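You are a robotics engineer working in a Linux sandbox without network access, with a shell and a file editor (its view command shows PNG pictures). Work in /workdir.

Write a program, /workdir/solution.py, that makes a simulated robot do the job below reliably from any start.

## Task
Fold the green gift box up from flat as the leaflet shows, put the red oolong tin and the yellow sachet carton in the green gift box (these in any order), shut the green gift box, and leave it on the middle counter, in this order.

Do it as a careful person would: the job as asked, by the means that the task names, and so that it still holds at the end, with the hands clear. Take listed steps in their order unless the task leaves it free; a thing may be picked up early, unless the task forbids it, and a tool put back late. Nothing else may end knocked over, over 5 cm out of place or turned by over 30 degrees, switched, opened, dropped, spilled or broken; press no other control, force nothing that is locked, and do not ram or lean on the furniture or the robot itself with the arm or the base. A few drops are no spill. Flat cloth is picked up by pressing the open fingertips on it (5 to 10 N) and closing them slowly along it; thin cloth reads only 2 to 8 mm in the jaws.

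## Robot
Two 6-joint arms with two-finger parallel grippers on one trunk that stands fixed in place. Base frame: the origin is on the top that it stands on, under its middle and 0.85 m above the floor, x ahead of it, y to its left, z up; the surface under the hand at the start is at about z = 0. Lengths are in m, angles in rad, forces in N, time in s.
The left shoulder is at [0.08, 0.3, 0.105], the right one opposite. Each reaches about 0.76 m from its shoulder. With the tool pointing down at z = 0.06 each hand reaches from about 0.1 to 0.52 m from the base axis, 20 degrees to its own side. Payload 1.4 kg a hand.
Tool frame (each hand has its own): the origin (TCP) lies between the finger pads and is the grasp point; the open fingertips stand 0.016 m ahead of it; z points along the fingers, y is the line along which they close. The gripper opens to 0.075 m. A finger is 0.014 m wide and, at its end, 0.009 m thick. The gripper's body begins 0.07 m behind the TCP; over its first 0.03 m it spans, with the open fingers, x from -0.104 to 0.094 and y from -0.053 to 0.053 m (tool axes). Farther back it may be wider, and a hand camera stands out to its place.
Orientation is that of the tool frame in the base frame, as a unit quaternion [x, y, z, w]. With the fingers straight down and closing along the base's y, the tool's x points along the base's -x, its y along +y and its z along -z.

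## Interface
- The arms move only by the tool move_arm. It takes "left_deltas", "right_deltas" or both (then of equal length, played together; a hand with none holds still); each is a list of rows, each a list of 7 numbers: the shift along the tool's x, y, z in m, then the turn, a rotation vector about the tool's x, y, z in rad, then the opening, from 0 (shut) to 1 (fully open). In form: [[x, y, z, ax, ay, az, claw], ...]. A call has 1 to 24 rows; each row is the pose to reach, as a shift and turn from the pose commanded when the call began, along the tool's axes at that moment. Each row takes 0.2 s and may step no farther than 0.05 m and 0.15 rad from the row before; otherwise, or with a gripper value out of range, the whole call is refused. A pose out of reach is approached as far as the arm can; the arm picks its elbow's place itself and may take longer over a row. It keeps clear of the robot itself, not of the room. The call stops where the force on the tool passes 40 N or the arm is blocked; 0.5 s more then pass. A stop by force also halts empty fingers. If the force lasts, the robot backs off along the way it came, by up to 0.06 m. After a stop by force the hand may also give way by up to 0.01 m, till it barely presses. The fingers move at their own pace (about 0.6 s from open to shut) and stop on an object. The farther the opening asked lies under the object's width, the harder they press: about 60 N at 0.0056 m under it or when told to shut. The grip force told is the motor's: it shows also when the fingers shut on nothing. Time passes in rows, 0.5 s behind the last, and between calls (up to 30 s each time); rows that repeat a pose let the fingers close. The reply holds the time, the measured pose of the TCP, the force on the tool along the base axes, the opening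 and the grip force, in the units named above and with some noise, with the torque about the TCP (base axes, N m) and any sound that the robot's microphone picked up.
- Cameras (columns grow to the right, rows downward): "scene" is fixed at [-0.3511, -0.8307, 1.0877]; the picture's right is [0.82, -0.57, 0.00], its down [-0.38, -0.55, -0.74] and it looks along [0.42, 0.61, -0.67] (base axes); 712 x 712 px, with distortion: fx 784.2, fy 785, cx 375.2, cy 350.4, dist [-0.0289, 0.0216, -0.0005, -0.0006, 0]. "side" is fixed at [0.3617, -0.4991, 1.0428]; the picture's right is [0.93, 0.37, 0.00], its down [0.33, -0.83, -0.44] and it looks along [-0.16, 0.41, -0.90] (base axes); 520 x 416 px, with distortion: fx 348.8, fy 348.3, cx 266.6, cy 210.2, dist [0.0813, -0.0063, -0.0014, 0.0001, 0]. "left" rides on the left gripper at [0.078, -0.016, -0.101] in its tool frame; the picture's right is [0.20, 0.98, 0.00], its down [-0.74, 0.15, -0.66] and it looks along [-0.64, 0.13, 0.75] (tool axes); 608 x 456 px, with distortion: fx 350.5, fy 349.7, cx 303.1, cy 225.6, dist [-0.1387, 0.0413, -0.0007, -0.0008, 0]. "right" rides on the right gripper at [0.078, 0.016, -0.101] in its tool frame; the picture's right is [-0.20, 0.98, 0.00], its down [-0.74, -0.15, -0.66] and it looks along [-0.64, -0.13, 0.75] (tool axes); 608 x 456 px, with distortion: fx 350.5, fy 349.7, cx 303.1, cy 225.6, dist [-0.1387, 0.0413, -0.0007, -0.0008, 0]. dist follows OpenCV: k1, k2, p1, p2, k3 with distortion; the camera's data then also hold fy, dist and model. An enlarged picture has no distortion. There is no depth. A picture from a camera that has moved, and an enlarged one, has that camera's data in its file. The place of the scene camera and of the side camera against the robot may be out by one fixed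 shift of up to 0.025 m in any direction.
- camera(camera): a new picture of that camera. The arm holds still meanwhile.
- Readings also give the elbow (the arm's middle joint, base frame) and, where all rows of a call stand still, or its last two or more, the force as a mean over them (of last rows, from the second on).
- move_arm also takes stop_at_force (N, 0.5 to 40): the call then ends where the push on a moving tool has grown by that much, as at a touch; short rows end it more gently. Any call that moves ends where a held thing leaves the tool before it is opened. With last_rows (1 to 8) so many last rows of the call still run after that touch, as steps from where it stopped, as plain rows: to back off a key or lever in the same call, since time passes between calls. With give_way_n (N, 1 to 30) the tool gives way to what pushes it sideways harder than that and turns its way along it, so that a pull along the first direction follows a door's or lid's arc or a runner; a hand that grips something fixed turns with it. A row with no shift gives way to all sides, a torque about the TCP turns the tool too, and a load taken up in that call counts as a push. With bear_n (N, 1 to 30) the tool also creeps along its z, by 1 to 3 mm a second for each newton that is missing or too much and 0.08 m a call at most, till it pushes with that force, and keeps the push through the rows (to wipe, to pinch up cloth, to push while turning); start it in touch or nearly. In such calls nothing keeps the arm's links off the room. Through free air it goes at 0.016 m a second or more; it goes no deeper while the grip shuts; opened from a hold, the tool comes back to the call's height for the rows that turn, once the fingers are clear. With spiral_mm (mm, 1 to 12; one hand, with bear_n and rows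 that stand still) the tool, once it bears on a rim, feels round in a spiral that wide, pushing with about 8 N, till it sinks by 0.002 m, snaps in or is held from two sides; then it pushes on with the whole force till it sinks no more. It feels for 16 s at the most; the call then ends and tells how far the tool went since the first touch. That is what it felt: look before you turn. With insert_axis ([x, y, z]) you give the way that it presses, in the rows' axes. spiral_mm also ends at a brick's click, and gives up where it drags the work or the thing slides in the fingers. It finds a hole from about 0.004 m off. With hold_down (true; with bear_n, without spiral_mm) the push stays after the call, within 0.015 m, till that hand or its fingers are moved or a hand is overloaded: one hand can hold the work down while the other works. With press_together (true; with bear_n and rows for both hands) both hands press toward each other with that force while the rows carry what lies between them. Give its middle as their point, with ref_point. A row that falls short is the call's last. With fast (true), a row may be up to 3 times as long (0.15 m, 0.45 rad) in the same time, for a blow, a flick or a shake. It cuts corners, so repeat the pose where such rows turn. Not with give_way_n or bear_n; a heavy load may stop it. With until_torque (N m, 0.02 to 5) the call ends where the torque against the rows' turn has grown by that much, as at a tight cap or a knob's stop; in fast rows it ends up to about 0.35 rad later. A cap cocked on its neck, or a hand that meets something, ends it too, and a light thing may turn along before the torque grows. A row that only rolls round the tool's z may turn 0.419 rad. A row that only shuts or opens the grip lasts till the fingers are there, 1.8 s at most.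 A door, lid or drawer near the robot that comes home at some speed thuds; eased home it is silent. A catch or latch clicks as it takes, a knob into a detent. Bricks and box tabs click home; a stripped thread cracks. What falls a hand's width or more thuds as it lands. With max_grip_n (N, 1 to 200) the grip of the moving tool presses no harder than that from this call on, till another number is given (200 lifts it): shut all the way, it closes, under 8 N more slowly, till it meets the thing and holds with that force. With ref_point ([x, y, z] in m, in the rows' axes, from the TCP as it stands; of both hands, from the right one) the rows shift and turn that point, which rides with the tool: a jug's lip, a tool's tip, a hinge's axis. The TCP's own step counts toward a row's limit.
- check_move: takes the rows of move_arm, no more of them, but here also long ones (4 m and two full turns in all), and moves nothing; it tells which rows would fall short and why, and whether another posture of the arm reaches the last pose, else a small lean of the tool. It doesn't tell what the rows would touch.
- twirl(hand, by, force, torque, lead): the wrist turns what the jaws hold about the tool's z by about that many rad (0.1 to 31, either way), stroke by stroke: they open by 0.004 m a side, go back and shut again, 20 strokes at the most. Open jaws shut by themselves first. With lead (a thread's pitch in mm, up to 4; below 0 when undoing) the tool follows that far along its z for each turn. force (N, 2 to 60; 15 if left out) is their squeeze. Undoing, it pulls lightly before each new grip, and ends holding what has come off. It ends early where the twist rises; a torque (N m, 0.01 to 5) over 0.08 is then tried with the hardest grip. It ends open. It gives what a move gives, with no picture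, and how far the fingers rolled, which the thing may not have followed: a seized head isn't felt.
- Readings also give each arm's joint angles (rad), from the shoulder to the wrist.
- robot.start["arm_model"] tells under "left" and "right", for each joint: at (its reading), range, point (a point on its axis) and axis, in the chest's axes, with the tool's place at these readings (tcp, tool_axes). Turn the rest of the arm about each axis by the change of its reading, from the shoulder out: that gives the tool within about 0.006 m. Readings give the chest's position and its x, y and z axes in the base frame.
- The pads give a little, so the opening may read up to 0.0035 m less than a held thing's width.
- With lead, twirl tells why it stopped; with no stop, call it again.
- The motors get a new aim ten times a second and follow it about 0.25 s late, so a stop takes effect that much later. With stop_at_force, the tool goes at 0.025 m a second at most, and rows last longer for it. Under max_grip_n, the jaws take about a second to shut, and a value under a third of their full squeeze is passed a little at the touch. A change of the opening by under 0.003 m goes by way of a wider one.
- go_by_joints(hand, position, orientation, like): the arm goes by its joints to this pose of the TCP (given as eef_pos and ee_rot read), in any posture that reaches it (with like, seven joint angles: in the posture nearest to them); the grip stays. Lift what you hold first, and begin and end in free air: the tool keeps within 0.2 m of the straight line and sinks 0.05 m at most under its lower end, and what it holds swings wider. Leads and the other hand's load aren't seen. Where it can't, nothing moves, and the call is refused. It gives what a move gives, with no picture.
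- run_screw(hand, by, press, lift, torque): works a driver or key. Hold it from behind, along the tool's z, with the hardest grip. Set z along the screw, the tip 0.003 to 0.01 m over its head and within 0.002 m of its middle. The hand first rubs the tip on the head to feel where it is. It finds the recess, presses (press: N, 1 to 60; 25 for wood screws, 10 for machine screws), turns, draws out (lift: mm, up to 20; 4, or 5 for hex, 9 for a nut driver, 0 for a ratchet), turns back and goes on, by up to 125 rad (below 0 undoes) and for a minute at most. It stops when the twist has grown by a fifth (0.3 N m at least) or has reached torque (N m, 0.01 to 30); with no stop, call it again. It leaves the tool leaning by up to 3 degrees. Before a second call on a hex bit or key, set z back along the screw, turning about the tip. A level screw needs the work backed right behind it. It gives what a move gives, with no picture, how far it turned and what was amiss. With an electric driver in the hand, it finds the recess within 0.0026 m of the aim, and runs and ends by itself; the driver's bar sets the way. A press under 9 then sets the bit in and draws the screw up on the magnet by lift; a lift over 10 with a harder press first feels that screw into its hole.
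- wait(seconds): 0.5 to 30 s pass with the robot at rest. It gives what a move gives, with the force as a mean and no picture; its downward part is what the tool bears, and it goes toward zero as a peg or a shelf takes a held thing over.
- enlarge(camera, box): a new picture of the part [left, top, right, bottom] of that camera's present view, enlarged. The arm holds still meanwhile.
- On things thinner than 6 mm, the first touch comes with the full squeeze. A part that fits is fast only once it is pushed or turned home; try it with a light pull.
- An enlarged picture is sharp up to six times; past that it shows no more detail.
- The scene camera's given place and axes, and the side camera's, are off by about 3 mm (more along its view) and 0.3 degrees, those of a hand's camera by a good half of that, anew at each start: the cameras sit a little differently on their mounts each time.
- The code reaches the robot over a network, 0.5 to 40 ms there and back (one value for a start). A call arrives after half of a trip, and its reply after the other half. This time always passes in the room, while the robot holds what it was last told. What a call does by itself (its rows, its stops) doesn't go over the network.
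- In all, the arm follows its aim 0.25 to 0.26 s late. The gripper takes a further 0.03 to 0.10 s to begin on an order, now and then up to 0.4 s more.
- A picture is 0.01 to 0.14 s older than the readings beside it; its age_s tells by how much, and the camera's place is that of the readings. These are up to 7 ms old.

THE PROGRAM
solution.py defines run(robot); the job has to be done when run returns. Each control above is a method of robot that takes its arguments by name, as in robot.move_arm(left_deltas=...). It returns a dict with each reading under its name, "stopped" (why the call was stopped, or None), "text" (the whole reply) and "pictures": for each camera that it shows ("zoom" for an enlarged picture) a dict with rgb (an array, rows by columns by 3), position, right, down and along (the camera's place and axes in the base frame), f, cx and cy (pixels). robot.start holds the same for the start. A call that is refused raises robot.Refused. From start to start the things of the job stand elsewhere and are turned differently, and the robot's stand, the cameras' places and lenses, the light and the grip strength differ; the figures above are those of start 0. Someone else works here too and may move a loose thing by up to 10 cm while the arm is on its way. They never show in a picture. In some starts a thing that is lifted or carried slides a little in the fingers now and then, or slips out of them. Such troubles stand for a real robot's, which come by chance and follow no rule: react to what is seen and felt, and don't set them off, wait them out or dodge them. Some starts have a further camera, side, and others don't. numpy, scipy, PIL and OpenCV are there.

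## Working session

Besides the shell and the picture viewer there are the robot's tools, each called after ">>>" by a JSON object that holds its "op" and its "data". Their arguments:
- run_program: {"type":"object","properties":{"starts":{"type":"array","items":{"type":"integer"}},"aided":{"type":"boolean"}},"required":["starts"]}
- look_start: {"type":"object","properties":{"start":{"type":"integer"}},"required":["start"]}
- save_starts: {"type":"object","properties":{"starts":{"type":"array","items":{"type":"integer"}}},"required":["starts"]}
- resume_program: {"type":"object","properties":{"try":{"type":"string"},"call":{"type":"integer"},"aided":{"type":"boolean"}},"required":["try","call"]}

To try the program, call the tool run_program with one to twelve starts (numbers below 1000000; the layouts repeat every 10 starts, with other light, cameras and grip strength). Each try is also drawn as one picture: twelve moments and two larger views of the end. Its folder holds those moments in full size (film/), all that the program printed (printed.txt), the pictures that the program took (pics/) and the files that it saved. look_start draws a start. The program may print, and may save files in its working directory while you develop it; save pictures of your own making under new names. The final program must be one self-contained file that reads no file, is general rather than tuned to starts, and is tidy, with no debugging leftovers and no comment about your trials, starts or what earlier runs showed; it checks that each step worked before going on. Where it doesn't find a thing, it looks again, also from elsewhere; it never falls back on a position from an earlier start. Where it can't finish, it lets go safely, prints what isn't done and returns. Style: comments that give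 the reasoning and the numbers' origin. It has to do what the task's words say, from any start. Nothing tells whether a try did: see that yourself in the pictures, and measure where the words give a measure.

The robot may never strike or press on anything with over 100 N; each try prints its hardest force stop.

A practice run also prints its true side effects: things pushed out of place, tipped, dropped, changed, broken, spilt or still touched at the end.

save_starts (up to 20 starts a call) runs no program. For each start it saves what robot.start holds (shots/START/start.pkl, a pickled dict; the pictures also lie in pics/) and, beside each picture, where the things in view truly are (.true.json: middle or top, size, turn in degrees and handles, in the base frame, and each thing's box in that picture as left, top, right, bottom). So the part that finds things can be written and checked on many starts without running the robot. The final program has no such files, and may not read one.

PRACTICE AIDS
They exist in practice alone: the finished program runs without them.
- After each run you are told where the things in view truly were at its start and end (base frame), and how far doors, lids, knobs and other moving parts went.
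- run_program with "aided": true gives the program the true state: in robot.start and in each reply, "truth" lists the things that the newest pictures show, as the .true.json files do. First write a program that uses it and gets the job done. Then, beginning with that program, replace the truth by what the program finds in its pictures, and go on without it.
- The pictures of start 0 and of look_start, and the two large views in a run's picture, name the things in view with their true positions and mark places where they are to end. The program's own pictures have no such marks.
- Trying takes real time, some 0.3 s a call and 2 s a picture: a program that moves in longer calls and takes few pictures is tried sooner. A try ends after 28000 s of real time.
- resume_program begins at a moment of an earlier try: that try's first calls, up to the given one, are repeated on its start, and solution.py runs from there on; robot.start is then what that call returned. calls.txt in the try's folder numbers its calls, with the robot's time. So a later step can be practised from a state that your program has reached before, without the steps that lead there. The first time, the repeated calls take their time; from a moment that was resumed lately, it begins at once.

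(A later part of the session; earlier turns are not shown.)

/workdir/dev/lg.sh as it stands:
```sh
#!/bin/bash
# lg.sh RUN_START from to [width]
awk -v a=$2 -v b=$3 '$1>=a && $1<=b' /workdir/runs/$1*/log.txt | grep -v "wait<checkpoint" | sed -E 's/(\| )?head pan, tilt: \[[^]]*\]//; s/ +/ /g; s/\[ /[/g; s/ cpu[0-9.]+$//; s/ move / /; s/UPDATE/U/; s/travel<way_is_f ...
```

```bash
cd /workdir; sed -i 's/s\/UPDATE\/U\/;/s\/stops so far: [0-9]+, the hardest at [0-9]+ N( \\|)?\/\/; s\/; the commanded pose is now the measured one\/\/; s\/\\(the readings are from after the stop\\)\/\/; s\/take_route<\/\/; s\/ n0 \/ \/; s\/UPDATE\/U\/;/' dev/lg.sh; for s in 113 115 117 110; do n=$(grep "====== lift_front" runs/086_start$s/log.txt | head -1| awk '{print $1}'); m=$(grep "====== fold_back" runs/086_start$s/log.txt | head -1| awk '{print $1}'); echo "== $s"; dev/lg.sh 086_start$s $n $m 170 | grep -v "let_go\|recover\|face"; done
```

```text
== 113
 140 229.2 ====== lift_front cpu 29
 141 232.0 travel<holder<lift_edge<lift_front l11 F[1 -2 0] w0.0 g40 
 142 237.8 travel<approach<pin<holder<lift_edge<lift_front r24 F[1 -1 2] w0.1 g37 
 143 240.3 travel<approach<pin<holder<lift_edge<lift_front r10 F[0 0 2] w0.1 g37 
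 146 240.3 U[scsiri] fit 0.82 box [212.5 45.7 -28.7] err [-1.5 0.7 0.3] B 38 tuck 43(51!)
 147 241.6 approach<pin<holder<lift_edge<lift_front r1 F[-4 -4 -2] w0.1 g37 
 148 243.6 feel<pin<holder<lift_edge<lift_front r7 F[-2 -3 8] w0.1 g37 
 149 244.7 pin<holder<lift_edge<lift_front r3 F[3 6 19] w0.1 g37 
 150 245.4 travel<approach<lift_edge<lift_front l1 F[0 0 3] w0.0 g40 
 153 245.4 U[scsile] fit 0.81 box [212.5 45.9 -28.7] err [-1.5 0.9 0.3] B 38 tuck 43(51!)
 154 246.8 approach<lift_edge<lift_front l1 F[0 2 -1] w0.0 g39 
 155 248.9 feel<lift_edge<lift_front l8 F[-1 -3 23] w0.0 g40 
 156 251.1 lift_edge<lift_front l8 F[-10 4 3] w0.0 g39 
 157 252.1 lift_edge<lift_front l2 F[0 -2 0] w0.0 g39  stopped in row 2 (right hand): the force on the tool passed its limit at 40 N  
 157 252.1 TROUBLE stopped in row 2 (right hand): the force on the tool passed its limit at 40 N  lift_front:1728>lift_edge:1639>follow:1305>move:1056>move_together:1075>
 171 273.3 U[scsileri] fit 0.83 box [214.1 44.3 -29.5] err [-1.9 1.3 -0.5] B 37 tuck 52
 174 281.0 ====== lift_front cpu 32
 175 286.2 travel<holder<lift_edge<lift_front l23 F[1 -1 2] w0.0 g39  
 176 292.0 travel<approach<pin<holder<lift_edge<lift_front r24 F[0 0 3] w0.1 g0  
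 177 292.7 travel<approach<pin<holder<lift_edge<lift_front r1 F[1 0 3] w0.1 g0  
 180 292.7 U[scsiri] fit 0.86 box [213.9 43.9 -29.5] err [-2.1 0.9 -0.5] B 37 tuck 52
 181 294.3 approach<pin<holder<lift_edge<lift_front r1 F[-1 1 2] w0.1 g0  
 182 296.2 feel<pin<holder<lift_edge<lift_front r7 F[1 -2 8] w0.1 g0  
 183 297.3 pin<holder<lift_edge<lift_front r3 F[1 4 18] w0.1 g0  
 184 298.1 travel<approach<lift_edge<lift_front l1 F[0 0 2] w0.0 g40  
 187 298.1 U[scsile] fit 0.83 box [214. 44.1 -29.5] err [-2. 1.1 -0.5] B 37 tuck 52
 188 299.4 approach<lift_edge<lift_front l1 F[-1 4 -1] w0.0 g40  
 189 301.5 feel<lift_edge<lift_front l8 F[-1 -3 22] w0.0 g40  
 190 303.9 lift_edge<lift_front l8 F[0 -2 1] w0.0 g39  stopped in row 8 (right hand): the force on the tool passed its limit at 40 N  {box218,41,-30 lid0}
 190 303.9 TROUBLE stopped in row 8 (right hand): the force on the tool passed its limit at 40 N  lift_front:1728>lift_edge:1638>follow:1305>move:1056>move_together:1075>
 204 326.5 U[scsileri] fit 0.85 box [215.5 42. -30.3] err [-2.5 1. -0.3] B 36 tuck 53
 207 334.1 ====== lift_front cpu 36
 208 339.4 travel<holder<lift_edge<lift_front l23 F[3 -4 0] w0.0 g39  
 209 345.4 travel<approach<pin<holder<lift_edge<lift_front r24 F[-2 -1 1] w0.1 g0  
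 210 346.3 travel<approach<pin<holder<lift_edge<lift_front r2 F[0 -1 2] w0.1 g0  
 213 346.3 U[scsiri] fit 0.86 box [215.5 41.9 -30.3] err [-2.5 0.9 -0.3] B 37 tuck 52
 214 347.9 approach<pin<holder<lift_edge<lift_front r1 F[-1 0 -1] w0.1 g0  
 215 349.9 feel<pin<holder<lift_edge<lift_front r7 F[-1 -2 9] w0.1 g0  
 216 351.0 pin<holder<lift_edge<lift_front r3 F[3 7 18] w0.1 g0  
 217 351.8 travel<approach<lift_edge<lift_front l1 F[0 0 2] w0.0 g40  
 220 351.8 U[scsile] fit 0.83 box [215.5 41.9 -30.3] err [-2.5 0.9 -0.3] B 36 tuck 52 tR 3(-0)
 221 353.0 approach<lift_edge<lift_front l1 F[-2 4 -1] w0.0 g39  
 222 355.2 feel<lift_edge<lift_front l8 F[-1 -2 23] w0.0 g39  
 223 357.4 lift_edge<lift_front l8 F[-6 9 -1] w0.0 g39  
 224 358.3 lift_edge<lift_front l2 F[-6 5 -4] w0.0 g39  {F3}
 225 363.3 lift_edge<lift_front l22 F[-6 2 -2] w0.0 g40  {box221,38,-32 F50}
 226 366.8 wait wait<lift_edge<lift_front  
 227 370.2 lift_edge<lift_front l14 F[-1 0 -3] w0.0 g39  {F25}
 231 375.8 U[scsile] fit 0.84 box [218.5 39.1 -32.1] err [-2.5 2.1 -0.1] F 26 B 36 tuck 53
 232 377.4 ====== lift_front cpu 40
 233 383.2 travel<approach<lift_edge<lift_front l24 F[0 1 1] w0.0 g39  
 236 383.2 U[scsile] fit 0.75 box [218.6 39.1 -32.2] err [-2.4 2.1 -0.2] F 26 B 37 tuck 53
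 237 384.5 approach<lift_edge<lift_front l1 F[0 0 0] w0.0 g40  
 238 388.3 lift_edge<lift_front l16 F[-6 4 0] w0.0 g39  
 239 389.2 lift_edge<lift_front l2 F[-4 6 -1] w0.0 g39  {F32}
 240 394.2 lift_edge<lift_front l22 F[-2 4 14] w0.0 g40  {F142 feL-12 feR-12}
 241 399.7 wait wait<lift_edge<lift_front  {feL-17 feR-17}
 242 403.4 lift_edge<lift_front l16 F[1 -1 -2] w0.0 g39  {F83 feL-5 feR-5}
 243 405.2 withdraw<release<lift_front r6 F[-1 2 -3] w0.1 g0  
 247 407.3 U[scsile] fit 0.87 box [219. 39. -32.3] err [-2. 2. -0.3] F 83 B 37 tuck 52 feL -5 feR -5
 248 409.0 ====== fold_back cpu 42
== 115
 136 214.7 ====== lift_front cpu 28
 137 217.4 travel<holder<lift_edge<lift_front l11 F[2 -2 1] w0.0 g46 
 138 222.2 travel<approach<pin<holder<lift_edge<lift_front r17 F[-2 -1 2] w0.1 g45 
 141 222.2 U[scsiri] fit 0.85 box [209.6 41.2 -28.1] err [-6.4 2.2 -0.1] TILT1 B 36 tuck 53 feR 3(0) oR -3
 142 223.5 approach<pin<holder<lift_edge<lift_front r1 F[1 1 -3] w0.1 g45 
 143 225.4 feel<pin<holder<lift_edge<lift_front r7 F[0 -2 8] w0.1 g45 {oR-0}
 144 226.6 pin<holder<lift_edge<lift_front r3 F[2 7 19] w0.1 g44 
 145 227.3 travel<approach<lift_edge<lift_front l1 F[1 1 2] w0.0 g45 
 148 227.3 U[scsile] fit 0.80 box [209.6 41.3 -28.2] err [-6.4 1.3 -0.2] B 36 tuck 53 wL -3(0) tR 3
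 149 228.5 approach<lift_edge<lift_front l1 F[0 -4 0] w0.0 g45 
 150 230.6 feel<lift_edge<lift_front l8 F[-2 0 15] w0.0 g45 
 151 232.8 lift_edge<lift_front l7 F[2 -4 1] w0.0 g45  stopped in row 7 (right hand): the force on the tool passed its limit at 40 N  {box219,37,-29}
 151 232.8 TROUBLE stopped in row 7 (right hand): the force on the tool passed its limit at 40 N  lift_front:1728>lift_edge:1638>follow:1305>move:1056>move_together:1075>
 165 253.7 U[scsileri] fit 0.84 box [211.6 38. -29.2] err [-6.4 2. -0.2] TILT1 B 33 tuck 52 oR -3
 168 261.3 ====== lift_front cpu 32
 169 266.3 travel<holder<lift_edge<lift_front l22 F[3 -2 1] w0.0 g45  
 170 271.8 travel<approach<pin<holder<lift_edge<lift_front r23 F[1 0 2] w0.1 g0  
 173 271.8 U[scsiri] fit 0.85 box [211.6 37.8 -29.2] err [-6.4 1.8 -0.2] TILT1 B 34 tuck 53 feR 3
 174 273.0 approach<pin<holder<lift_edge<lift_front r1 F[-1 -1 -2] w0.1 g0  
 175 275.0 feel<pin<holder<lift_edge<lift_front r7 F[-1 -2 9] w0.1 g0  
 176 276.1 pin<holder<lift_edge<lift_front r3 F[2 8 20] w0.1 g0  
 177 276.8 travel<approach<lift_edge<lift_front l1 F[-1 0 2] w0.0 g46  
 180 276.8 U[scsile] fit 0.79 box [211.6 37.7 -29.2] err [-6.4 1.7 -0.2] B 34 tuck 53 wL -3(0)
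 181 277.9 approach<lift_edge<lift_front l1 F[-3 2 -1] w0.0 g45  
 182 280.1 feel<lift_edge<lift_front l8 F[1 -4 13] w0.0 g45  
 183 282.0 lift_edge<lift_front l7 F[2 -3 1] w0.0 g46  stopped in row 7 (right hand): the force on the tool passed its limit at 40 N  
 183 282.0 TROUBLE stopped in row 7 (right hand): the force on the tool passed its limit at 40 N  lift_front:1728>lift_edge:1638>follow:1305>move:1056>move_together:1075>
 197 303.1 U[scsileri] fit 0.84 box [211.9 34.7 -29.7] err [-7.1 2.7 0.3] TILT1 B 33 tuck 52
 200 310.9 ====== lift_front cpu 35
 201 315.9 travel<holder<lift_edge<lift_front l22 F[1 -3 1] w0.0 g45  
 202 320.5 travel<approach<pin<holder<lift_edge<lift_front r17 F[0 -1 3] w0.1 g0  
 205 320.5 U[scsiri] fit 0.85 box [212. 34.6 -29.7] err [-7. 2.6 0.3] TILT1 B 34 tuck 53
 206 321.9 approach<pin<holder<lift_edge<lift_front r1 F[2 1 0] w0.1 g0  
 207 323.8 feel<pin<holder<lift_edge<lift_front r7 F[0 -3 9] w0.1 g0  
 208 325.0 pin<holder<lift_edge<lift_front r3 F[2 8 19] w0.1 g0  
 209 325.8 travel<approach<lift_edge<lift_front l1 F[0 0 2] w0.0 g45  
 212 325.8 U[scsile] fit 0.80 box [211.9 34.5 -29.7] err [-7.1 2.5 0.3] B 34 tuck 53 wL -3(0)
 213 327.0 approach<lift_edge<lift_front l1 F[0 1 0] w0.0 g46  
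 214 329.1 feel<lift_edge<lift_front l8 F[-2 1 15] w0.0 g45  
 215 331.2 lift_edge<lift_front l7 F[0 -2 1] w0.0 g45  stopped in row 7 (right hand): the force on the tool passed its limit at 40 N  
 215 331.2 TROUBLE stopped in row 7 (right hand): the force on the tool passed its limit at 40 N  lift_front:1728>lift_edge:1638>follow:1305>move:1056>move_together:1075>
 229 352.1 U[scsileri] fit 0.83 box [212.6 30.2 -30.6] err [-6.4 2.2 -0.6] B 33 tuck 52
 232 359.8 ====== lift_front cpu 39
 233 364.8 travel<holder<lift_edge<lift_front l22 F[2 -3 0] w0.0 g45  
 234 369.2 travel<approach<pin<holder<lift_edge<lift_front r16 F[2 -1 3] w0.1 g0  
 237 369.2 U[scsiri] fit 0.85 box [212.6 30. -30.6] err [-6.4 2. -0.6] B 34 tuck 53
 238 370.5 approach<pin<holder<lift_edge<lift_front r1 F[3 4 1] w0.1 g0  
 239 372.4 feel<pin<holder<lift_edge<lift_front r7 F[0 -3 9] w0.1 g0  
 240 373.6 pin<holder<lift_edge<lift_front r3 F[0 4 19] w0.1 g0  
 241 374.3 travel<approach<lift_edge<lift_front l1 F[-1 1 2] w0.0 g46  
 244 374.3 U[scsile] fit 0.80 box [212.6 31.4 -30.7] err [-6.4 2.4 0.3] B 34 tuck 53 wL -3(0)
 245 375.6 approach<lift_edge<lift_front l1 F[0 -2 0] w0.0 g46  
 246 377.8 feel<lift_edge<lift_front l8 F[-1 -2 14] w0.0 g46  
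 247 379.7 lift_edge<lift_front l7 F[-8 6 -2] w0.0 g45  
 248 380.6 lift_edge<lift_front l2 F[-5 4 -5] w0.0 g45  {F3}
 249 385.6 lift_edge<lift_front l22 F[-6 4 -3] w0.0 g45  {box222,27,-32 F52}
 250 389.1 wait wait<lift_edge<lift_front  
 251 392.4 lift_edge<lift_front l14 F[1 -1 -1] w0.0 g46  {F26}
 255 394.5 U[scsile] fit 0.82 box [214.9 29.3 -32.1] err [-7.1 2.3 -0.1] F 28 B 33 tuck 53
 256 396.1 ====== lift_front cpu 42
 257 398.4 travel<approach<lift_edge<lift_front l8 F[-1 4 -2] w0.0 g45  
 260 398.4 U[scsile] fit 0.83 box [215.1 29. -32.2] err [-6.9 2. -0.2] F 27 B 33 tuck 53 wL -4(0)
 261 399.6 approach<lift_edge<lift_front l1 F[1 -2 1] w0.0 g46  
 262 403.4 lift_edge<lift_front l16 F[-5 4 0] w0.0 g46  
 263 404.3 lift_edge<lift_front l2 F[-6 2 -2] w0.0 g46  {F31}
 264 409.2 lift_edge<lift_front l22 F[1 2 10] w0.0 g46  {F140 feL-9 feR-9}
 265 414.7 wait wait<lift_edge<lift_front  {feL-13 feR-13}
 266 418.5 lift_edge<lift_front l16 F[0 0 -3] w0.0 g45  {F82 feL-1 feR-1}
 267 420.2 withdraw<release<lift_front r6 F[-1 1 -4] w0.1 g0  
 271 422.3 U[scsile] fit 0.88 box [214.9 30.5 -32.1] err [-6.1 2.5 -0.1] F 82 B 34 tuck 53
 272 423.9 ====== fold_back cpu 43
== 117
 146 250.7 ====== lift_front cpu 30
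 147 253.7 travel<holder<lift_edge<lift_front l12 F[2 -4 1] w0.0 g39 
 148 258.3 travel<approach<pin<holder<lift_edge<lift_front r18 F[0 0 2] w0.1 g39 
 151 258.3 U[scsiri] fit 0.85 box [210.7 35.6 -27.3] err [1.7 -1.4 -0.3] TILT1 B 36 tuck 50 feR 4(0) oR -3
 152 259.5 approach<pin<holder<lift_edge<lift_front r1 F[0 1 0] w0.1 g39 
 153 261.5 feel<pin<holder<lift_edge<lift_front r7 F[0 -3 9] w0.1 g39 {oR-0}
 154 262.6 pin<holder<lift_edge<lift_front r3 F[3 6 20] w0.1 g39 
 155 263.3 travel<approach<lift_edge<lift_front l1 F[1 1 1] w0.0 g39 
 158 263.3 U[scsile] fit 0.80 box [210.6 35.6 -27.4] err [1.6 -1.4 -0.4] B 36 tuck 50 feR 3 tR 4
 159 264.6 approach<lift_edge<lift_front l1 F[0 0 0] w0.0 g40 
 160 266.7 feel<lift_edge<lift_front l8 F[0 -3 12] w0.0 g39 
 161 268.8 lift_edge<lift_front l7 F[1 -3 0] w0.0 g39  stopped in row 7 (right hand): the force on the tool passed its limit at 40 N  
 161 268.8 TROUBLE stopped in row 7 (right hand): the force on the tool passed its limit at 40 N  lift_front:1728>lift_edge:1638>follow:1305>move:1056>move_together:1075>
 175 290.5 U[scsileri] fit 0.79 box [210.4 32.7 -27.5] err [2.4 -1.3 -0.5] TILT1 B 35 tuck 50
 178 298.4 ====== lift_front cpu 34
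 179 303.8 travel<holder<lift_edge<lift_front l24 F[0 0 1] w0.0 g39  
 180 307.9 travel<approach<pin<holder<lift_edge<lift_front r16 F[0 -2 2] w0.1 g0  
 183 307.9 U[scsiri] fit 0.85 box [210.4 32.4 -27.5] err [2.4 -1.6 -0.5] TILT1 B 35 tuck 50 feR 4(0) tR 3
 184 309.2 approach<pin<holder<lift_edge<lift_front r1 F[3 4 -2] w0.1 g0  
 185 311.1 feel<pin<holder<lift_edge<lift_front r7 F[1 -3 8] w0.1 g0  {oR-0}
 186 312.3 pin<holder<lift_edge<lift_front r3 F[3 7 20] w0.1 g0  
 187 313.0 travel<approach<lift_edge<lift_front l1 F[0 0 2] w0.0 g40  
 190 313.0 U[scsile] fit 0.80 box [210.3 32.2 -27.5] err [2.3 -1.8 -0.5] B 35 tuck 50 feR 4(0) tR 4(1)
 191 314.3 approach<lift_edge<lift_front l1 F[-1 3 0] w0.0 g40  
 192 316.4 feel<lift_edge<lift_front l8 F[-2 -2 14] w0.0 g40  
 193 318.7 lift_edge<lift_front l7 F[0 -2 -1] w0.0 g40  stopped in row 7 (right hand): the force on the tool passed its limit at 40 N  
 193 318.7 TROUBLE stopped in row 7 (right hand): the force on the tool passed its limit at 40 N  lift_front:1728>lift_edge:1638>follow:1305>move:1056>move_together:1075>
 207 341.0 U[scsileri] fit 0.79 box [210.5 30.2 -27.8] err [1.5 -0.8 0.2] TILT1 B 35 tuck 50 iL 3
 210 348.9 ====== lift_front cpu 37
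 211 354.3 travel<holder<lift_edge<lift_front l24 F[0 -3 1] w0.0 g39  
 212 358.7 travel<approach<pin<holder<lift_edge<lift_front r16 F[0 0 2] w0.1 g0  
 215 358.7 U[scsiri] fit 0.84 box [210.5 30. -27.7] err [1.5 -1. 0.3] TILT1 B 35 tuck 50 iL 3 feR 4(1) tR 3
 216 360.1 approach<pin<holder<lift_edge<lift_front r1 F[-4 -4 -1] w0.1 g0  
 217 362.1 feel<pin<holder<lift_edge<lift_front r7 F[0 -3 8] w0.1 g0  
 218 363.2 pin<holder<lift_edge<lift_front r3 F[1 6 19] w0.1 g0  
 219 364.1 travel<approach<lift_edge<lift_front l1 F[1 0 2] w0.0 g39  
 222 364.1 U[scsile] fit 0.79 box [210.5 30. -27.7] err [1.5 -2. 0.3] B 35 tuck 50 feR 4(1) tR 4(1)
 223 365.4 approach<lift_edge<lift_front l1 F[0 -3 -1] w0.0 g40  
 224 367.5 feel<lift_edge<lift_front l8 F[0 -2 16] w0.0 g40  
 225 369.5 lift_edge<lift_front l7 F[-6 9 -2] w0.0 g39  
 226 370.4 lift_edge<lift_front l2 F[-4 3 -5] w0.0 g39  {F4}
 227 375.4 lift_edge<lift_front l22 F[-4 3 -4] w0.0 g39  {box212,29,-29 F51}
 228 378.9 wait wait<lift_edge<lift_front  
 229 382.3 lift_edge<lift_front l14 F[-1 0 -3] w0.0 g40  {F26}
 233 386.1 U[scsile] fit 0.77 box [213.6 27.4 -29.2] err [1.6 -0.6 -0.2] F 27 B 35 tuck 50
 234 387.7 ====== lift_front cpu 40
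 235 391.7 travel<approach<lift_edge<lift_front l17 F[1 0 2] w0.0 g39  
 238 391.7 U[scsile] fit 0.83 box [213.4 27.1 -29.2] err [1.4 -0.9 -0.2] F 27 B 35 tuck 50 tR 3
 239 393.1 approach<lift_edge<lift_front l1 F[-1 2 0] w0.0 g40  
 240 396.9 lift_edge<lift_front l16 F[-4 7 -1] w0.0 g40  
 241 397.8 lift_edge<lift_front l2 F[-3 4 -3] w0.0 g39  {F31}
 242 402.8 lift_edge<lift_front l22 F[0 1 9] w0.0 g40  {F139 feL-6 feR-6}
 243 408.3 wait wait<lift_edge<lift_front  {feL-10 feR-10}
 244 412.1 lift_edge<lift_front l16 F[-1 -1 -3] w0.0 g40  {F81 feL-1 feR-1}
 245 413.8 withdraw<release<lift_front r6 F[-1 1 -3] w0.1 g0  
 249 415.7 U[scsile] fit 0.80 box [213. 25.8 -29.3] err [2. -1.2 -0.3] TILT1 F 81 B 35 tuck 50 iL 3 oR -3 tR 4(0)
 250 417.3 ====== fold_back cpu 42
== 110
 131 229.7 ====== lift_front cpu 30
 132 232.5 travel<holder<lift_edge<lift_front l11 F[1 -3 1] w0.1 g46 
 133 237.9 travel<approach<pin<holder<lift_edge<lift_front r21 F[1 0 2] w0.0 g46 
 136 237.9 U[scsiri] fit 0.86 box [208.9 36.8 -25.8] err [-10.1 -2.2 0.2] B 40 tuck 53
 137 239.3 approach<pin<holder<lift_edge<lift_front r1 F[4 3 0] w0.0 g46 
 138 241.3 feel<pin<holder<lift_edge<lift_front r7 F[0 -2 8] w0.0 g46 
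 139 242.4 pin<holder<lift_edge<lift_front r3 F[2 7 20] w0.0 g46 
 140 243.2 travel<approach<lift_edge<lift_front l1 F[-2 0 2] w0.1 g46 
 143 243.2 U[scsile] fit 0.80 box [208.9 36.7 -25.8] err [-10.1 -2.3 0.2] B 39 tuck 53
 144 244.5 approach<lift_edge<lift_front l1 F[-2 3 -2] w0.1 g47 
 145 246.7 feel<lift_edge<lift_front l8 F[0 0 12] w0.1 g46 
 146 248.7 lift_edge<lift_front l7 F[-6 3 -1] w0.1 g46 
 147 249.7 lift_edge<lift_front l2 F[-4 4 -4] w0.1 g46 {F3}
 148 254.6 lift_edge<lift_front l22 F[-1 2 -3] w0.1 g46 {box223,36,-27}
 149 258.2 wait wait<lift_edge<lift_front 
 150 261.6 lift_edge<lift_front l14 F[-1 -1 -3] w0.1 g46 
 154 266.4 U[scsile] fit 0.86 box [211.7 34.1 -27.6] err [-11.3 -1.9 -0.6] B 38 tuck 53
 155 268.0 ====== lift_front cpu 33
 156 272.6 travel<approach<lift_edge<lift_front l19 F[0 -1 2] w0.1 g46 
 159 272.6 U[scsile] fit 0.82 box [211.8 33.9 -27.7] err [-11.2 -2.1 -0.7] B 39 tuck 53
 160 273.9 approach<lift_edge<lift_front l1 F[0 3 -1] w0.1 g46 
 161 276.1 feel<lift_edge<lift_front l8 F[-1 0 12] w0.1 g46 
 162 278.0 lift_edge<lift_front l7 F[-6 3 0] w0.1 g46 
 163 279.0 lift_edge<lift_front l2 F[-5 4 -5] w0.1 g46 
 164 284.0 lift_edge<lift_front l22 F[-6 4 -2] w0.1 g46 {F52}
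 165 287.5 wait wait<lift_edge<lift_front 
 166 290.9 lift_edge<lift_front l14 F[-1 -1 -3] w0.1 g46 {F27}
 170 294.6 U[scsile] fit 0.87 box [213.2 32.8 -28.6] err [-10.8 -2.2 -0.6] F 28 B 38 tuck 53
 171 296.2 ====== lift_front cpu 34
 172 300.2 travel<approach<lift_edge<lift_front l17 F[1 -1 2] w0.1 g46 
 175 300.2 U[scsile] fit 0.84 box [213.3 32.5 -28.7] err [-10.7 -2.5 -0.7] F 27 B 39 tuck 53
 176 301.7 approach<lift_edge<lift_front l1 F[0 -6 1] w0.1 g46 
 177 305.6 lift_edge<lift_front l16 F[-5 3 -1] w0.1 g46 
 178 306.6 lift_edge<lift_front l2 F[-4 6 0] w0.1 g46 {F31}
 179 311.6 lift_edge<lift_front l22 F[-1 1 8] w0.1 g46 {F139 feL-6 feR-6}
 180 317.1 wait wait<lift_edge<lift_front {feL-10 feR-10}
 181 321.1 lift_edge<lift_front l16 F[-1 0 -3] w0.1 g46 {F81 feL-1 feR-1}
 182 322.8 withdraw<release<lift_front r6 F[-1 1 -4] w0.0 g46 
 186 324.7 U[scsile] fit 0.86 box [213.6 31.9 -28.7] err [-10.4 -2.1 -0.7] F 81 B 38 tuck 53
 187 326.4 ====== fold_back cpu 36
```

```bash
cd /workdir; grep -n "held_by" bak/src_085/f_job.py; for s in 100 101 102 103 104 105 106 107 108 109; do n=$(grep "====== lift_front" runs/085_start$s/log.txt | head -1| awk '{print $1}'); m=$(grep "====== fold_back" runs/085_start$s/log.txt | head -1| awk '{print $1}'); echo "== $s"; dev/lg.sh 085_start$s ${n:-999} ${m:-999} 130 | grep -v "let_go\|recover\|face\|U\[\|travel\|approach\|feel\|wait\|withdraw" | sed 's/<holder<lift_edge<lift_front//; s/<lift_front//; s/ w0.[0-9] g[0-9]*//' | cut -d' ' -f4- | tr '\n' ';' ; echo; done
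```

```text
118:    def held_by(self, hand, point, R, force):
131:                                 self.held_by('right', (160, -35), aimed(20, 35, 290), 25), 5.5 if ajar else 7)
198:                                 self.held_by('right', (8, -35), aimed(140, 28, 260), 28), 6 if ajar else 8)
247:                                 self.held_by(other, point, aimed(45, 36, 195, side), 22), 6)
== 100
====== lift_front cpu 28;pin r3 F[0 3 20] ;lift_edge l8 F[-7 9 0] ;lift_edge l2 F[-6 3 -4] ;lift_edge l22 F[-5 3 -1] {F50};lift_edge l14 F[0 0 -3] {F26};====== lift_front cpu 33;lift_edge l16 F[-4 -2 3] ;lift_edge l2 F[-6 6 0] {F30};lift_edge l22 F[-1 4 11] {F140 feL-8 feR-8};lift_edge l16 F[-1 0 -3] {F82 feL-1 feR-1};====== fold_back cpu 36;
== 101
====== lift_front cpu 38;pin r3 F[-1 0 23] ;lift_edge l8 F[-6 8 0] ;lift_edge l2 F[-8 5 -4] ;lift_edge l22 F[-2 1 -2] ;lift_edge l14 F[1 0 -3] ;====== lift_front cpu 43;lift_edge l8 F[-5 0 3] ;lift_edge l2 F[-6 4 -4] ;lift_edge l22 F[-1 -1 -3] ;lift_edge l14 F[0 -1 -4] ;====== lift_front cpu 46;lift_edge l8 F[-7 10 1] ;lift_edge l2 F[-7 5 -4] ;lift_edge l22 F[-6 4 -1] {box223,41,-28 F50};lift_edge l14 F[0 1 -2] {F26};====== lift_front cpu 50;lift_edge l16 F[-8 7 0] ;lift_edge l2 F[-5 3 -2] {F30};lift_edge l22 F[-2 5 12] {F140 feL-10 feR-10};lift_edge l16 F[0 0 -3] {F83 feL-6 feR-6};====== fold_back cpu 53;
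== 102
====== lift_front cpu 32;pin r3 F[-1 1 20] ;lift_edge l7 F[-6 7 -1] ;lift_edge l2 F[-4 5 -4] ;lift_edge l22 F[-6 3 -1] {F50};lift_edge l14 F[0 0 -3] {F25};====== lift_front cpu 36;lift_edge l16 F[-6 4 0] ;lift_edge l2 F[-4 3 -2] {F29};lift_edge l22 F[0 2 9] {F139 feL-7 feR-7};lift_edge l16 F[0 0 -3] {F82 feL-1 feR-1};====== fold_back cpu 40;
== 103
====== lift_front cpu 31;pin r3 F[0 3 25] ;lift_edge l7 F[-8 4 2] ;lift_edge l2 F[-6 4 -4] ;lift_edge l22 F[-6 3 -1] {F48};lift_edge l14 F[0 0 -2] {F18};====== lift_front cpu 35;lift_edge l16 F[-8 1 2] ;lift_edge l2 F[-6 2 -1] {F23};lift_edge l23 F[-3 6 11] {F140 feL-9 feR-9};lift_edge l16 F[0 0 -3] {F82 feL-1 feR-1};====== fold_back cpu 38;
== 104
====== lift_front cpu 31;pin r3 F[-1 1 22] ;lift_edge l7 F[-9 8 -1] ;lift_edge l2 F[-6 5 -4] {F3};lift_edge l22 F[-7 4 0] {F50};lift_edge l14 F[0 -1 -2] {F26};====== lift_front cpu 36;lift_edge l16 F[-5 8 0] ;lift_edge l2 F[-2 2 -1] {F30};lift_edge l22 F[0 3 9] {F139 feL-7 feR-7};lift_edge l16 F[2 1 -3] {F81 feL-1 feR-1};====== fold_back cpu 39;
== 105
====== lift_front cpu 29;pin r3 F[-1 1 20] ;lift_edge l8 F[-8 5 -1] ;lift_edge l2 F[-7 8 -3] {F3};MEET 1 2 12 [1.182, -0.087, 0.0, 2.197, 1.129, 1.539, -0.902] [0.913, 0.241, 0.0, 2.042, 0.578, 1.175, 0.11];MEET 1 2 13 [1.182, -0.087, 0.0, 2.197, 1.129, 1.539, -0.902] [0.913, 0.241, 0.0, 2.042, 0.578, 1.175, 0.11];====== lift_front cpu 38;pin r3 F[0 2 25] ;lift_edge l16 F[-6 6 -1] ;lift_edge l2 F[-5 4 -2] {F19};lift_edge l24 F[1 2 7] {F138 feL-4 feR-4};lift_edge l1 F[-1 3 10] {F142 feL-13 feR-13};lift_edge l16 F[0 0 -2] {F83 feL-4 feR-4};====== fold_back cpu 44;
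== 106
====== lift_front cpu 28;pin r3 F[0 4 23] ;lift_edge l8 F[-4 3 -3] ;lift_edge l2 F[-6 4 -6] {F3};lift_edge l22 F[-6 2 -1] {F49};lift_edge l14 F[0 0 -3] {F25};====== lift_front cpu 33;lift_edge l16 F[-5 6 0] ;lift_edge l2 F[-4 3 -1] {F30};lift_edge l22 F[-3 4 11] {F140 feL-9 feR-9};lift_edge l16 F[-1 1 -2] {F82 feL-1 feR-1};====== fold_back cpu 36;
== 107
====== lift_front cpu 39;pin r3 F[1 0 23] ;lift_edge l7 F[-5 7 -1] ;lift_edge l2 F[-6 3 -4] {F3};lift_edge l22 F[-5 3 -2] {F50};lift_edge l14 F[0 0 -3] {F26};====== lift_front cpu 44;lift_edge l16 F[-2 -1 2] ;lift_edge l2 F[-5 1 -1] {F29};lift_edge l22 F[-1 1 9] {F139 feL-6 feR-6};lift_edge l16 F[-1 1 -4] {F81 feL-1 feR-1};====== fold_back cpu 48;
== 108
====== lift_front cpu 31;pin r3 F[-1 3 19] ;lift_edge l8 F[-5 6 1] ;lift_edge l2 F[-3 4 -4] {F3};lift_edge l22 F[0 0 -4] {box185,40,-29 F8};lift_edge l14 F[-1 0 -2] ;====== lift_front cpu 35;lift_edge l15 F[-6 8 -1] ;lift_edge l2 F[-5 6 -3] {F12};lift_edge l11 F[-7 0 0] {box189,37,-31 F45 B47};lift_edge l14 F[-1 0 -3] {F30 feR6};====== lift_front cpu 39;lift_edge l16 F[-3 3 -1] ;lift_edge l2 F[-4 4 -2] {F35 feR1};lift_edge l22 F[-2 4 13] {F141 feL-11 feR-11};lift_edge l16 F[1 0 -3] {F83 feL-6 feR-6};====== fold_back cpu 42;
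== 109
====== lift_front cpu 37;pin r3 F[-1 2 22] ;lift_edge l8 F[-7 7 -2] ;lift_edge l2 F[-4 3 -4] ;lift_edge l22 F[-7 4 -1] {F47};lift_edge l14 F[-1 0 -3] {F24};====== lift_front cpu 43;lift_edge l16 F[-7 5 0] ;lift_edge l2 F[-3 2 -3] ;lift_edge l22 F[-1 4 10] {F139 feL-6 feR-6};lift_edge l16 F[1 0 -4] {F81 feL-1 feR-1};====== fold_back cpu 47;
```

```bash
cd /workdir; cat src/b_arm.py; dev/lg.sh 086_start118 60 175 200 | grep -v "let_go\|face"
```

```text
# ---------------------------------------------------------------------------------- the arms
# Link lengths and ranges are those of robot.start["arm_model"], with the right arm's sense of turning.

FOOT = {'left': np.array([60., 300, 105]), 'right': np.array([60., -300, 105])}
UPPER_ARM, FOREARM, ELBOW_BEND, WRIST = 264., 252.3, .2403, 74.
HAND = np.array([43.9, 0, 166.4])
LOW = np.array([-2.58, -1.5359, .0349, -1.5359, -1.5359, -2.0595])
HIGH = np.array([2.58, 2.0595, 3.0543, 1.5359, 1.5359, 2.0595])
TIP = np.array([0, 0, 16.])

# How far each joint trails its command by friction (rad), and how far it gives way beyond that
# (rad per N m): from the joint readings in free air and while pressing on the counter.
SLACK = np.radians([.35, .2, .35, 1.35, .52, .48])
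GIVE = 1 / np.array([200, 400, 280, 14, 15, 10.])

# What is calibrated for an arm, as (expected value, spread): six joint offsets, the sag of joints
# 2 to 5 in degrees per N m, shift and tilt of its foot, shift and turn of its camera.
ARM_GUESS = np.array([0, 0, .7, 0, 0, 0] + [.07, .05, .7, .7] + [0, 0, 0, -.1, -.6] + [-1.4, .6, -1.3, 0, 0, 0])
ARM_SPREAD = np.array([1, 1, 1, 3, 3, 3] + [.05, .05, .3, .3] + [12, 6, 4, .3, .5] + [1.5, 1.5, 1.5, .2, .2, .2])


def swivel(axis, angle):
    """Rotation matrices about a coordinate axis (0, 1, 2), for an angle or an array of them, in rad."""
    R = np.zeros(np.shape(angle) + (3, 3))
    i, j = (axis + 1) % 3, (axis + 2) % 3
    R[..., axis, axis], R[..., j, i], R[..., i, j] = 1, np.sin(angle), -np.sin(angle)
    R[..., i, i] = R[..., j, j] = np.cos(angle)
    return R


def links(hand, q):
    """Shoulder, elbow, wrist and hand joint, and the frames of the foot, the wrist and the tool."""
    q = np.asarray(q).T
    base = swivel(2, q[0])
    shoulder = FOOT[hand] + 20 * base[..., 0]
    elbow = shoulder + UPPER_ARM * (base @ swivel(1, q[1]))[..., 2]
    wrist = elbow + FOREARM * (base @ swivel(1, q[1] + q[2] - ELBOW_BEND))[..., 2]
    pitched = base @ swivel(1, q[1] + q[2] + q[3])
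    return shoulder, elbow, wrist, wrist + WRIST * pitched[..., 2], base, pitched, pitched @ swivel(0, q[4]) @ swivel(2, q[5])


def forward(hand, q):
    *_, knuckle, _, _, R = links(hand, q)
    return pose(knuckle + R @ HAND, R)


def inverse(hand, T):
    """Joint angles for a tool pose, and how far (rad) they are from the nearest limit."""
    R = T[:3, :3]
    knuckle = T[:3, 3] - R @ HAND - FOOT[hand]
    base = np.arctan2(knuckle[1], knuckle[0])
    M = swivel(2, -base) @ R
    pitch = np.arctan2(M[0, 2], M[2, 2]) % (2 * np.pi)
    r, z = np.hypot(*knuckle[:2]) - 20 - WRIST * np.sin(pitch), knuckle[2] - WRIST * np.cos(pitch)
    stretch = (r * r + z * z - UPPER_ARM ** 2 - FOREARM ** 2) / (2 * UPPER_ARM * FOREARM)
    bend = np.arccos(np.clip(stretch, -1, 1))
    lean = np.arctan2(r, z) - np.arctan2(FOREARM * np.sin(bend), UPPER_ARM + FOREARM * np.cos(bend))
    q = np.array([base, lean, bend + ELBOW_BEND, pitch - lean - bend - ELBOW_BEND,
                  -np.arcsin(np.clip(M[1, 2], -1, 1)), np.arctan2(M[1, 0], M[1, 1])])
    return q, min(np.min(q - LOW), np.min(HIGH - q), (.97 - stretch) * 4)


def torques(hand, q, force=NIL):
    """Joint torques (N m) of the links' own weight, and those that exert a force with the fingertips."""
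    shoulder, elbow, wrist, knuckle, base, pitched, R = links(hand, q)
    axes = np.array([Z, base[:, 1], base[:, 1], base[:, 1], pitched[:, 0], R[:, 2]])
    joints = np.array([FOOT[hand], shoulder, elbow, wrist, knuckle, knuckle])
    centres = np.array([(shoulder + elbow) / 2, (elbow + wrist) / 2, (wrist + knuckle) / 2, knuckle, knuckle + 70 * R[:, 2]])
    carried = np.triu(np.ones((6, 6)))[:, 1:] * [1.2, 1., .5, .4, .8] * 9.81    # rough link masses in kg
    moment = carried @ centres - carried.sum(1)[:, None] * joints
    weight = moment[:, 0] * axes[:, 1] - moment[:, 1] * axes[:, 0]
    return weight / 1e3, np.sum(axes * ((knuckle + R @ (HAND + TIP) - joints) @ np.cross(np.eye(3), force)), 1) / 1e3


def flex(calibration):
    return np.radians(np.r_[0, calibration[6:10], 0])


def offsets(hand, calibration, q):
    """True joint angles less those read."""
    return np.radians(calibration[:6]) + flex(calibration) * torques(hand, q)[0]


def footing(hand, calibration):
    return pose(calibration[10:13]) @ about(FOOT[hand], [*calibration[13:15], 0])


def true_tool(hand, calibration, q):
    return footing(hand, calibration) @ forward(hand, q + offsets(hand, calibration, q))


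def aimed(azimuth, tilt, camera, side=1):
    """Tool orientation: upright with its camera towards one azimuth, then tilted so that the fingers
    point towards another. side = -1 mirrors it."""
    x = heading(side * camera)
    return turn(np.cross(heading(side * azimuth), Z), tilt) @ np.c_[x, np.cross(-Z, x), -Z]


def at(point, R, anchor=TIP):
    """The tool pose that brings a point of the tool (the middle of the fingertips) to this point."""
    return pose(np.asarray(point, float) - R @ anchor, R)


def _hand_balls():
    """Balls (x, y, z, radius) that fill a finger, a blade that widens away from the camera, and the hand."""
    finger = [(x, r, 16 - behind, r + 1)
              for behind, r, width, count in ((4, 4, 3, 2), (13, 4, 8, 2), (24, 4.5, 19, 3), (37, 7, 30, 3),
                                              (52, 9, 45, 4), (68, 11, 77, 5))
              for x in np.linspace(-width, 7 - r, count)]
    palm = [(x, y, -79, 15) for x in np.linspace(-90, -4, 5) for y in (-35, -12, 12, 35)]
    palm += [(-44, 0, -112, 34), (-44, 0, -140, 34), (80, 0, -114, 30), (15, 0, -115, 16), (42, 0, -115, 16)]
    return np.array(finger, float), np.array(palm, float)


FINGER, PALM = _hand_balls()
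RADII = np.r_[FINGER[:, 3], FINGER[:, 3], PALM[:, 3], 35, 44, 62, [38] * 4, [48] * 2, [38] * 5, [48] * 2]
IN_FINGERS, IN_HAND = 2 * len(FINGER), 2 * len(FINGER) + len(PALM)
POST = np.array([[16., 0, 60], [-116, 0, 400]])    # the rod of the robot's head, between the arms


def fingers(width):
    one = FINGER[:, :3] + [0, width / 2, 0]
    return np.r_[one, one * [1, -1, 1]]


def balls(hand, q, width):
    """Middles of the balls that stand for hand and arm (see RADII), for each row of joint angles."""
    q = np.atleast_2d(q)
    shoulder, elbow, wrist, knuckle, base, pitched, R = links(hand, q)
    shares = np.linspace(.2, 1, 5)
    forearm = base @ swivel(1, q[:, 1] + q[:, 2])
    crank = elbow + forearm @ [-60, 0, 35]    # the forearm is cranked 60 mm off the elbow
    arm = [knuckle, knuckle - 62 * pitched[..., 0], wrist + forearm @ [14, 0, 4]]
    arm += [wrist + f * (crank - wrist) for f in shares] + [elbow] + [elbow + f * (shoulder - elbow) for f in shares]
    arm += [0 * shoulder + FOOT[hand] - z * Z for z in (35, 70)]
    own = np.r_[fingers(width), PALM[:, :3]] + HAND
    return np.concatenate([knuckle[:, None] + own @ np.swapaxes(R, 1, 2), np.stack(arm, 1)], 1)


 61 106.0 U[scsileri] fit 0.78 box [63.7 145.8 9.7] err [-0.3 -4.2 -0.3] tuck -9(-0!)
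 62 111.7 travel<park<recover<recover r18 F[-6 1 -3] w0.0 g0 
 63 112.7 ====== set_aside carton cpu 19
 65 112.7 ITEM carton scsi (array([283.9, -308. , 8.5]), 44) ('true', array([283., -302., 9.]), 39.0, 0)
 67 112.7 ITEM carton scsi (array([282.6, -305. , 8.5]), 40) ('true', array([283., -302., 9.]), 39.0, 0)
 68 115.7 travel<pick<set_aside r7 F[3 0 2] w75.2 g0 
 71 115.7 ITEM carton riscsi (array([281.4, -302.6, 8.5]), 40) ('true', array([283., -302., 9.]), 39.0, 0)
 72 117.8 pick<set_aside r4 F[1 -1 2] w75.2 g0 
 73 119.7 pick<set_aside r5 F[0 1 2] w75.2 g0 
 74 121.5 pick<set_aside r6 F[2 0 1] w54.1 g13 
 75 123.0 pick<set_aside r5 F[0 -1 -2] w53.7 g16 
 76 125.3 travel<put_down<set_aside r8 F[0 1 1] w53.7 g16 
 77 127.3 put_down<set_aside r7 F[0 0 2] w53.7 g16 
 78 128.8 unhand<put_down<set_aside r5 F[-1 1 -2] w61.7 g0 
 79 130.3 put_down<set_aside r5 F[0 -1 -3] w72.6 g0 
 82 130.3 ITEM carton riscsi (array([261.1, -403.8, 8.5]), 176) ('true', array([262., -403., 9.]), 179.0, 0)
 83 132.5 travel<park<set_aside r5 F[-6 1 -2] w72.6 g0 
 84 133.5 ====== pull_back cpu 21
 85 137.4 travel<approach<pull_back l11 F[4 -2 1] w0.0 g40 
 88 137.4 U[scsile] fit 0.80 box [64.1 146.3 9.7] err [0.1 -3.7 -0.3] tuck -8(-0)
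 89 138.8 approach<pull_back l1 F[-4 0 -1] w0.0 g40 
 90 141.1 feel<pull_back l8 F[2 -3 18] w0.0 g39 
 91 144.6 pull_back l15 F[-4 4 -1] w0.0 g40 {box80,22,28}
 92 146.2 pull_back l5 F[-1 -2 -2] w0.0 g40 
 95 146.2 U[scsile] fit 0.09 box [24.1 93.8 6.3] err [-55.9 71.8 -21.7] tuck -8(-0)
 97 146.2 U[scsile] fit 0.89 box [80.5 19.4 27.7] err [0.5 -2.6 -0.3]
 98 152.0 ====== pull_back cpu 28
 99 156.1 travel<approach<pull_back l7 F[-3 6 0] w0.0 g40 
 102 156.1 U[scsile] fit 0.81 box [80.4 18.9 27.7] err [0.4 -3.1 -0.3]
 103 157.5 approach<pull_back l1 F[-3 6 0] w0.0 g40 
 104 159.8 feel<pull_back l8 F[1 -7 11] w0.0 g40 
 105 163.5 pull_back l16 F[0 8 2] w0.0 g40 {box12,24,17}
 106 165.1 pull_back l5 F[1 -1 -3] w0.0 g40 
 109 165.1 U[scsile] fit 0.86 box [13. 20.7 17.2] err [1. -3.3 0.2]
 110 166.8 ====== lift_tuck cpu 31
 111 168.2 travel<holder<lift_edge<lift_tuck l4 F[2 -2 0] w0.0 g40 
 112 174.2 travel<approach<pin<holder<lift_edge<lift_tuck r24 F[2 -6 0] w0.1 g44 
 113 175.5 travel<approach<pin<holder<lift_edge<lift_tuck r4 F[0 -1 2] w0.1 g44 
 116 175.5 U[scsiri] fit 0.80 box [12.9 20.8 17.2] err [0.9 -3.2 0.2]
 117 176.8 approach<pin<holder<lift_edge<lift_tuck r1 F[1 0 -3] w0.1 g44 
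 118 178.8 feel<pin<holder<lift_edge<lift_tuck r7 F[-2 0 6] w0.1 g44 
 119 179.7 MEET -13 -9 83 [0.794, 0.244, 0.0, 1.861, 1.014, 1.607, -0.415] [1.55, 0.176, 0.0, 2.213, 0.316, 2.016, -0.777]
 119 179.7 pin<holder<lift_edge<lift_tuck r3 F[0 2 9] w0.1 g44 right hand out of reach, approached as far as the arm can: row 2 (row 2: the arm would meet the robot's body; short by 0.017 m and 0.087 
 119 179.7 TROUBLE right hand out of reach, approached as far as the arm can: row 2 (row 2: the arm would meet the robot's body; short by 0.017 m and 0.087 rad) lift_tuck:1661>lift_edge:1634>holder:16
 123 183.9 MEET -13 -9 94 [0.791, 0.201, 0.0, 1.77, 1.148, 1.602, -0.421] [1.552, 0.176, 0.0, 2.217, 0.311, 2.018, -0.775]
 133 209.7 U[scsileri] fit 0.82 box [20.2 21.8 16.6] err [0.2 -3.2 -0.4]
 134 216.0 travel<park<recover<recover l24 F[-4 -1 -1] w0.0 g40 
 135 220.2 travel<park<recover<recover r18 F[-6 1 -3] w0.1 g44 
 136 221.3 ====== lift_tuck cpu 36
 137 225.3 travel<holder<lift_edge<lift_tuck l15 F[-4 4 -1] w0.0 g40 
 138 231.3 travel<approach<pin<holder<lift_edge<lift_tuck r24 F[0 4 2] w0.1 g44 
 139 232.9 travel<approach<pin<holder<lift_edge<lift_tuck r5 F[1 -5 0] w0.1 g44 
 142 232.9 U[scsiri] fit 0.79 box [19.9 22. 16.6] err [-0.1 -3. -0.4]
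 143 234.2 approach<pin<holder<lift_edge<lift_tuck r1 F[0 2 1] w0.1 g44 
 144 236.3 feel<pin<holder<lift_edge<lift_tuck r7 F[-2 -2 7] w0.1 g43 
 145 237.4 MEET -13 -9 82 [0.791, 0.274, 0.0, 1.81, 1.025, 1.611, -0.438] [1.527, 0.183, 0.0, 2.208, 0.318, 2.005, -0.792]
 145 237.4 pin<holder<lift_edge<lift_tuck r3 F[1 2 12] w0.1 g44 right hand out of reach, approached as far as the arm can: row 3 (row 3: the arm would meet the robot's body; short by 0.023 m and 0.105
 145 237.4 TROUBLE right hand out of reach, approached as far as the arm can: row 3 (row 3: the arm would meet the robot's body; short by 0.023 m and 0.105 rad) lift_tuck:1661>lift_edge:1634>holder:16
 148 240.4 MEET -13 -9 91 [0.801, 0.237, 0.0, 1.712, 1.157, 1.611, -0.433] [1.527, 0.183, 0.0, 2.208, 0.319, 2.004, -0.792]
 158 263.1 U[scsileri] fit 0.81 box [21. 22.2 16.3] err [-0. -3.8 0.3]
 159 269.1 travel<park<recover<recover l24 F[-4 -1 -2] w0.0 g40 
 160 274.2 travel<park<recover<recover r19 F[-6 1 -1] w0.1 g44 
 161 275.2 ====== lift_tuck cpu 42
 162 279.3 travel<holder<lift_edge<lift_tuck l16 F[-4 3 -1] w0.0 g40 
 163 285.1 travel<approach<pin<holder<lift_edge<lift_tuck r24 F[0 5 1] w0.1 g44 
 164 286.6 travel<approach<pin<holder<lift_edge<lift_tuck r5 F[0 -4 0] w0.1 g44 
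 167 286.6 U[scsiri] fit 0.79 box [21.1 22.2 16.3] err [0.1 -3.8 0.3] tL 3(0)
 168 287.9 approach<pin<holder<lift_edge<lift_tuck r1 F[0 -5 0] w0.1 g44 
 169 289.9 feel<pin<holder<lift_edge<lift_tuck r7 F[-2 -1 6] w0.1 g43 
 170 291.0 MEET -13 -9 82 [0.794, 0.284, 0.0, 1.801, 1.023, 1.616, -0.447] [1.522, 0.183, 0.0, 2.204, 0.326, 2.004, -0.787]
 170 291.0 pin<holder<lift_edge<lift_tuck r3 F[3 5 12] w0.1 g43 right hand out of reach, approached as far as the arm can: row 3 (row 3: the arm would meet the robot's body; short by 0.021 m and 0.087
 170 291.0 TROUBLE right hand out of reach, approached as far as the arm can: row 3 (row 3: the arm would meet the robot's body; short by 0.021 m and 0.087 rad) lift_tuck:1661>lift_edge:1634>holder:16
 170 291.0 END ['the box is not folded up', 'the tin is not in the box', 'the carton is not in the box', 'the lid is not shut']
```

```bash
cd /workdir; dev/lg.sh 086_start118 44 61 200 | grep -v "let_go\|face"; echo; dev/lg.sh 085_start108 0 200 150 | grep "=====\|box[0-9]\|LEAF\|TROU"; for r in 085_start10 086_start11; do for s in 0 1 2 3 4 5 6 7 8 9; do echo -n "$r$s: "; dev/lg.sh $r$s 0 200 300 | grep -A12 "====== pull_back" | grep -o "pull_back [lr]1[0-9].*{box[^}]*}\|pull_back [lr][0-9] .*{box[^}]*}" | sed 's/F\[.*{/{/' | tr '\n' ' '; echo; done; done
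```

```text
 44 82.8 pick<set_aside r4 F[1 0 2] w75.1 g0 
 45 84.7 pick<set_aside r5 F[-1 1 3] w75.1 g0 
 46 86.5 pick<set_aside r6 F[0 0 1] w54.0 g13 
 47 88.0 pick<set_aside r5 F[0 2 -2] w53.4 g16 
 48 91.8 travel<put_down<set_aside r16 F[1 -1 -2] w34.0 g0 stopped in row 16 (right hand): the held thing left the tool 
 48 91.8 TROUBLE stopped in row 16 (right hand): the held thing left the tool set_aside:1984>put_down:1972>travel:1231>take_route:1253>move:1056>move_together:1075>send:1107
 61 106.0 U[scsileri] fit 0.78 box [63.7 145.8 9.7] err [-0.3 -4.2 -0.3] tuck -9(-0!)

 0 0.0 LEAFLET (376, np.float64(71.8), np.float64(324.0)) [(354.5, 119.0)]
 35 68.9 LEAFLET (364, np.float64(-98.0), np.float64(318.0)) [(328.5, 101.0)]
 36 73.5 ====== set_aside carton cpu 14
 55 97.9 ====== pull_back cpu 16
 62 109.7 pull_back l16 F[-2 6 1] w0.2 g41 {box33,68,13}
 67 113.5 ====== lift_tuck cpu 19
 92 154.5 ====== lift_tuck cpu 23
 106 176.3 ====== raise_lid cpu 25
 117 195.0 slide<raise_lid l7 F[-6 4 0] w2.6 g9 {box81,91,1}
 125 208.3 raise_lid l24 F[4 -4 0] w2.6 g9 {box84,90,0^1 B47 lid11 tuck52 oR-7 iR4}
 131 228.2 slide<raise_lid l14 F[-3 3 -1] w2.6 g9 {box183,42,-27^3}
 132 230.3 withdraw<release<raise_lid l8 F[0 0 -2] w27.5 g0 {box182,42,-28 tuck51}
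 136 232.5 ====== lift_front cpu 31
 154 262.3 lift_edge<lift_front l22 F[0 0 -4] w0.0 g43 {box185,40,-29 F8}
 161 275.3 ====== lift_front cpu 35
 169 288.6 lift_edge<lift_front l11 F[-7 0 0] w0.0 g43 {box189,37,-31 F45 B47}
 176 301.8 ====== lift_front cpu 39
 192 332.9 ====== fold_back cpu 42
 195 347.2 TROUBLE right hand out of reach, approached as far as the arm can: row 16 (row 16: the arm would meet the robot's body; short by 0.006 m an
085_start100: 
085_start101: pull_back l4 {box94,130,-6} 
085_start102: pull_back l9 {box97,93,1} 
085_start103: pull_back l11 {box101,54,6} 
085_start104: 
085_start105: pull_back l16 {box82,58,3} 
085_start106: pull_back l16 {box86,102,-2} 
085_start107: pull_back l9 {box76,113,-1} 
085_start108: pull_back l16 {box33,68,13} 
085_start109: pull_back l15 {box105,94,-3} 
086_start110: 
086_start111: pull_back l3 {box98,126,-8} 
086_start112: pull_back l9 {box91,90,1} 
086_start113: pull_back l11 {box104,52,6} 
086_start114: 
086_start115: pull_back l15 {box94,54,5} 
086_start116: pull_back l15 {box93,106,0} 
086_start117: pull_back l9 {box76,113,0} 
086_start118: pull_back l15 {box80,22,28} pull_back l16 {box12,24,17} 
086_start119: pull_back l16 {box100,97,-2} 
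```

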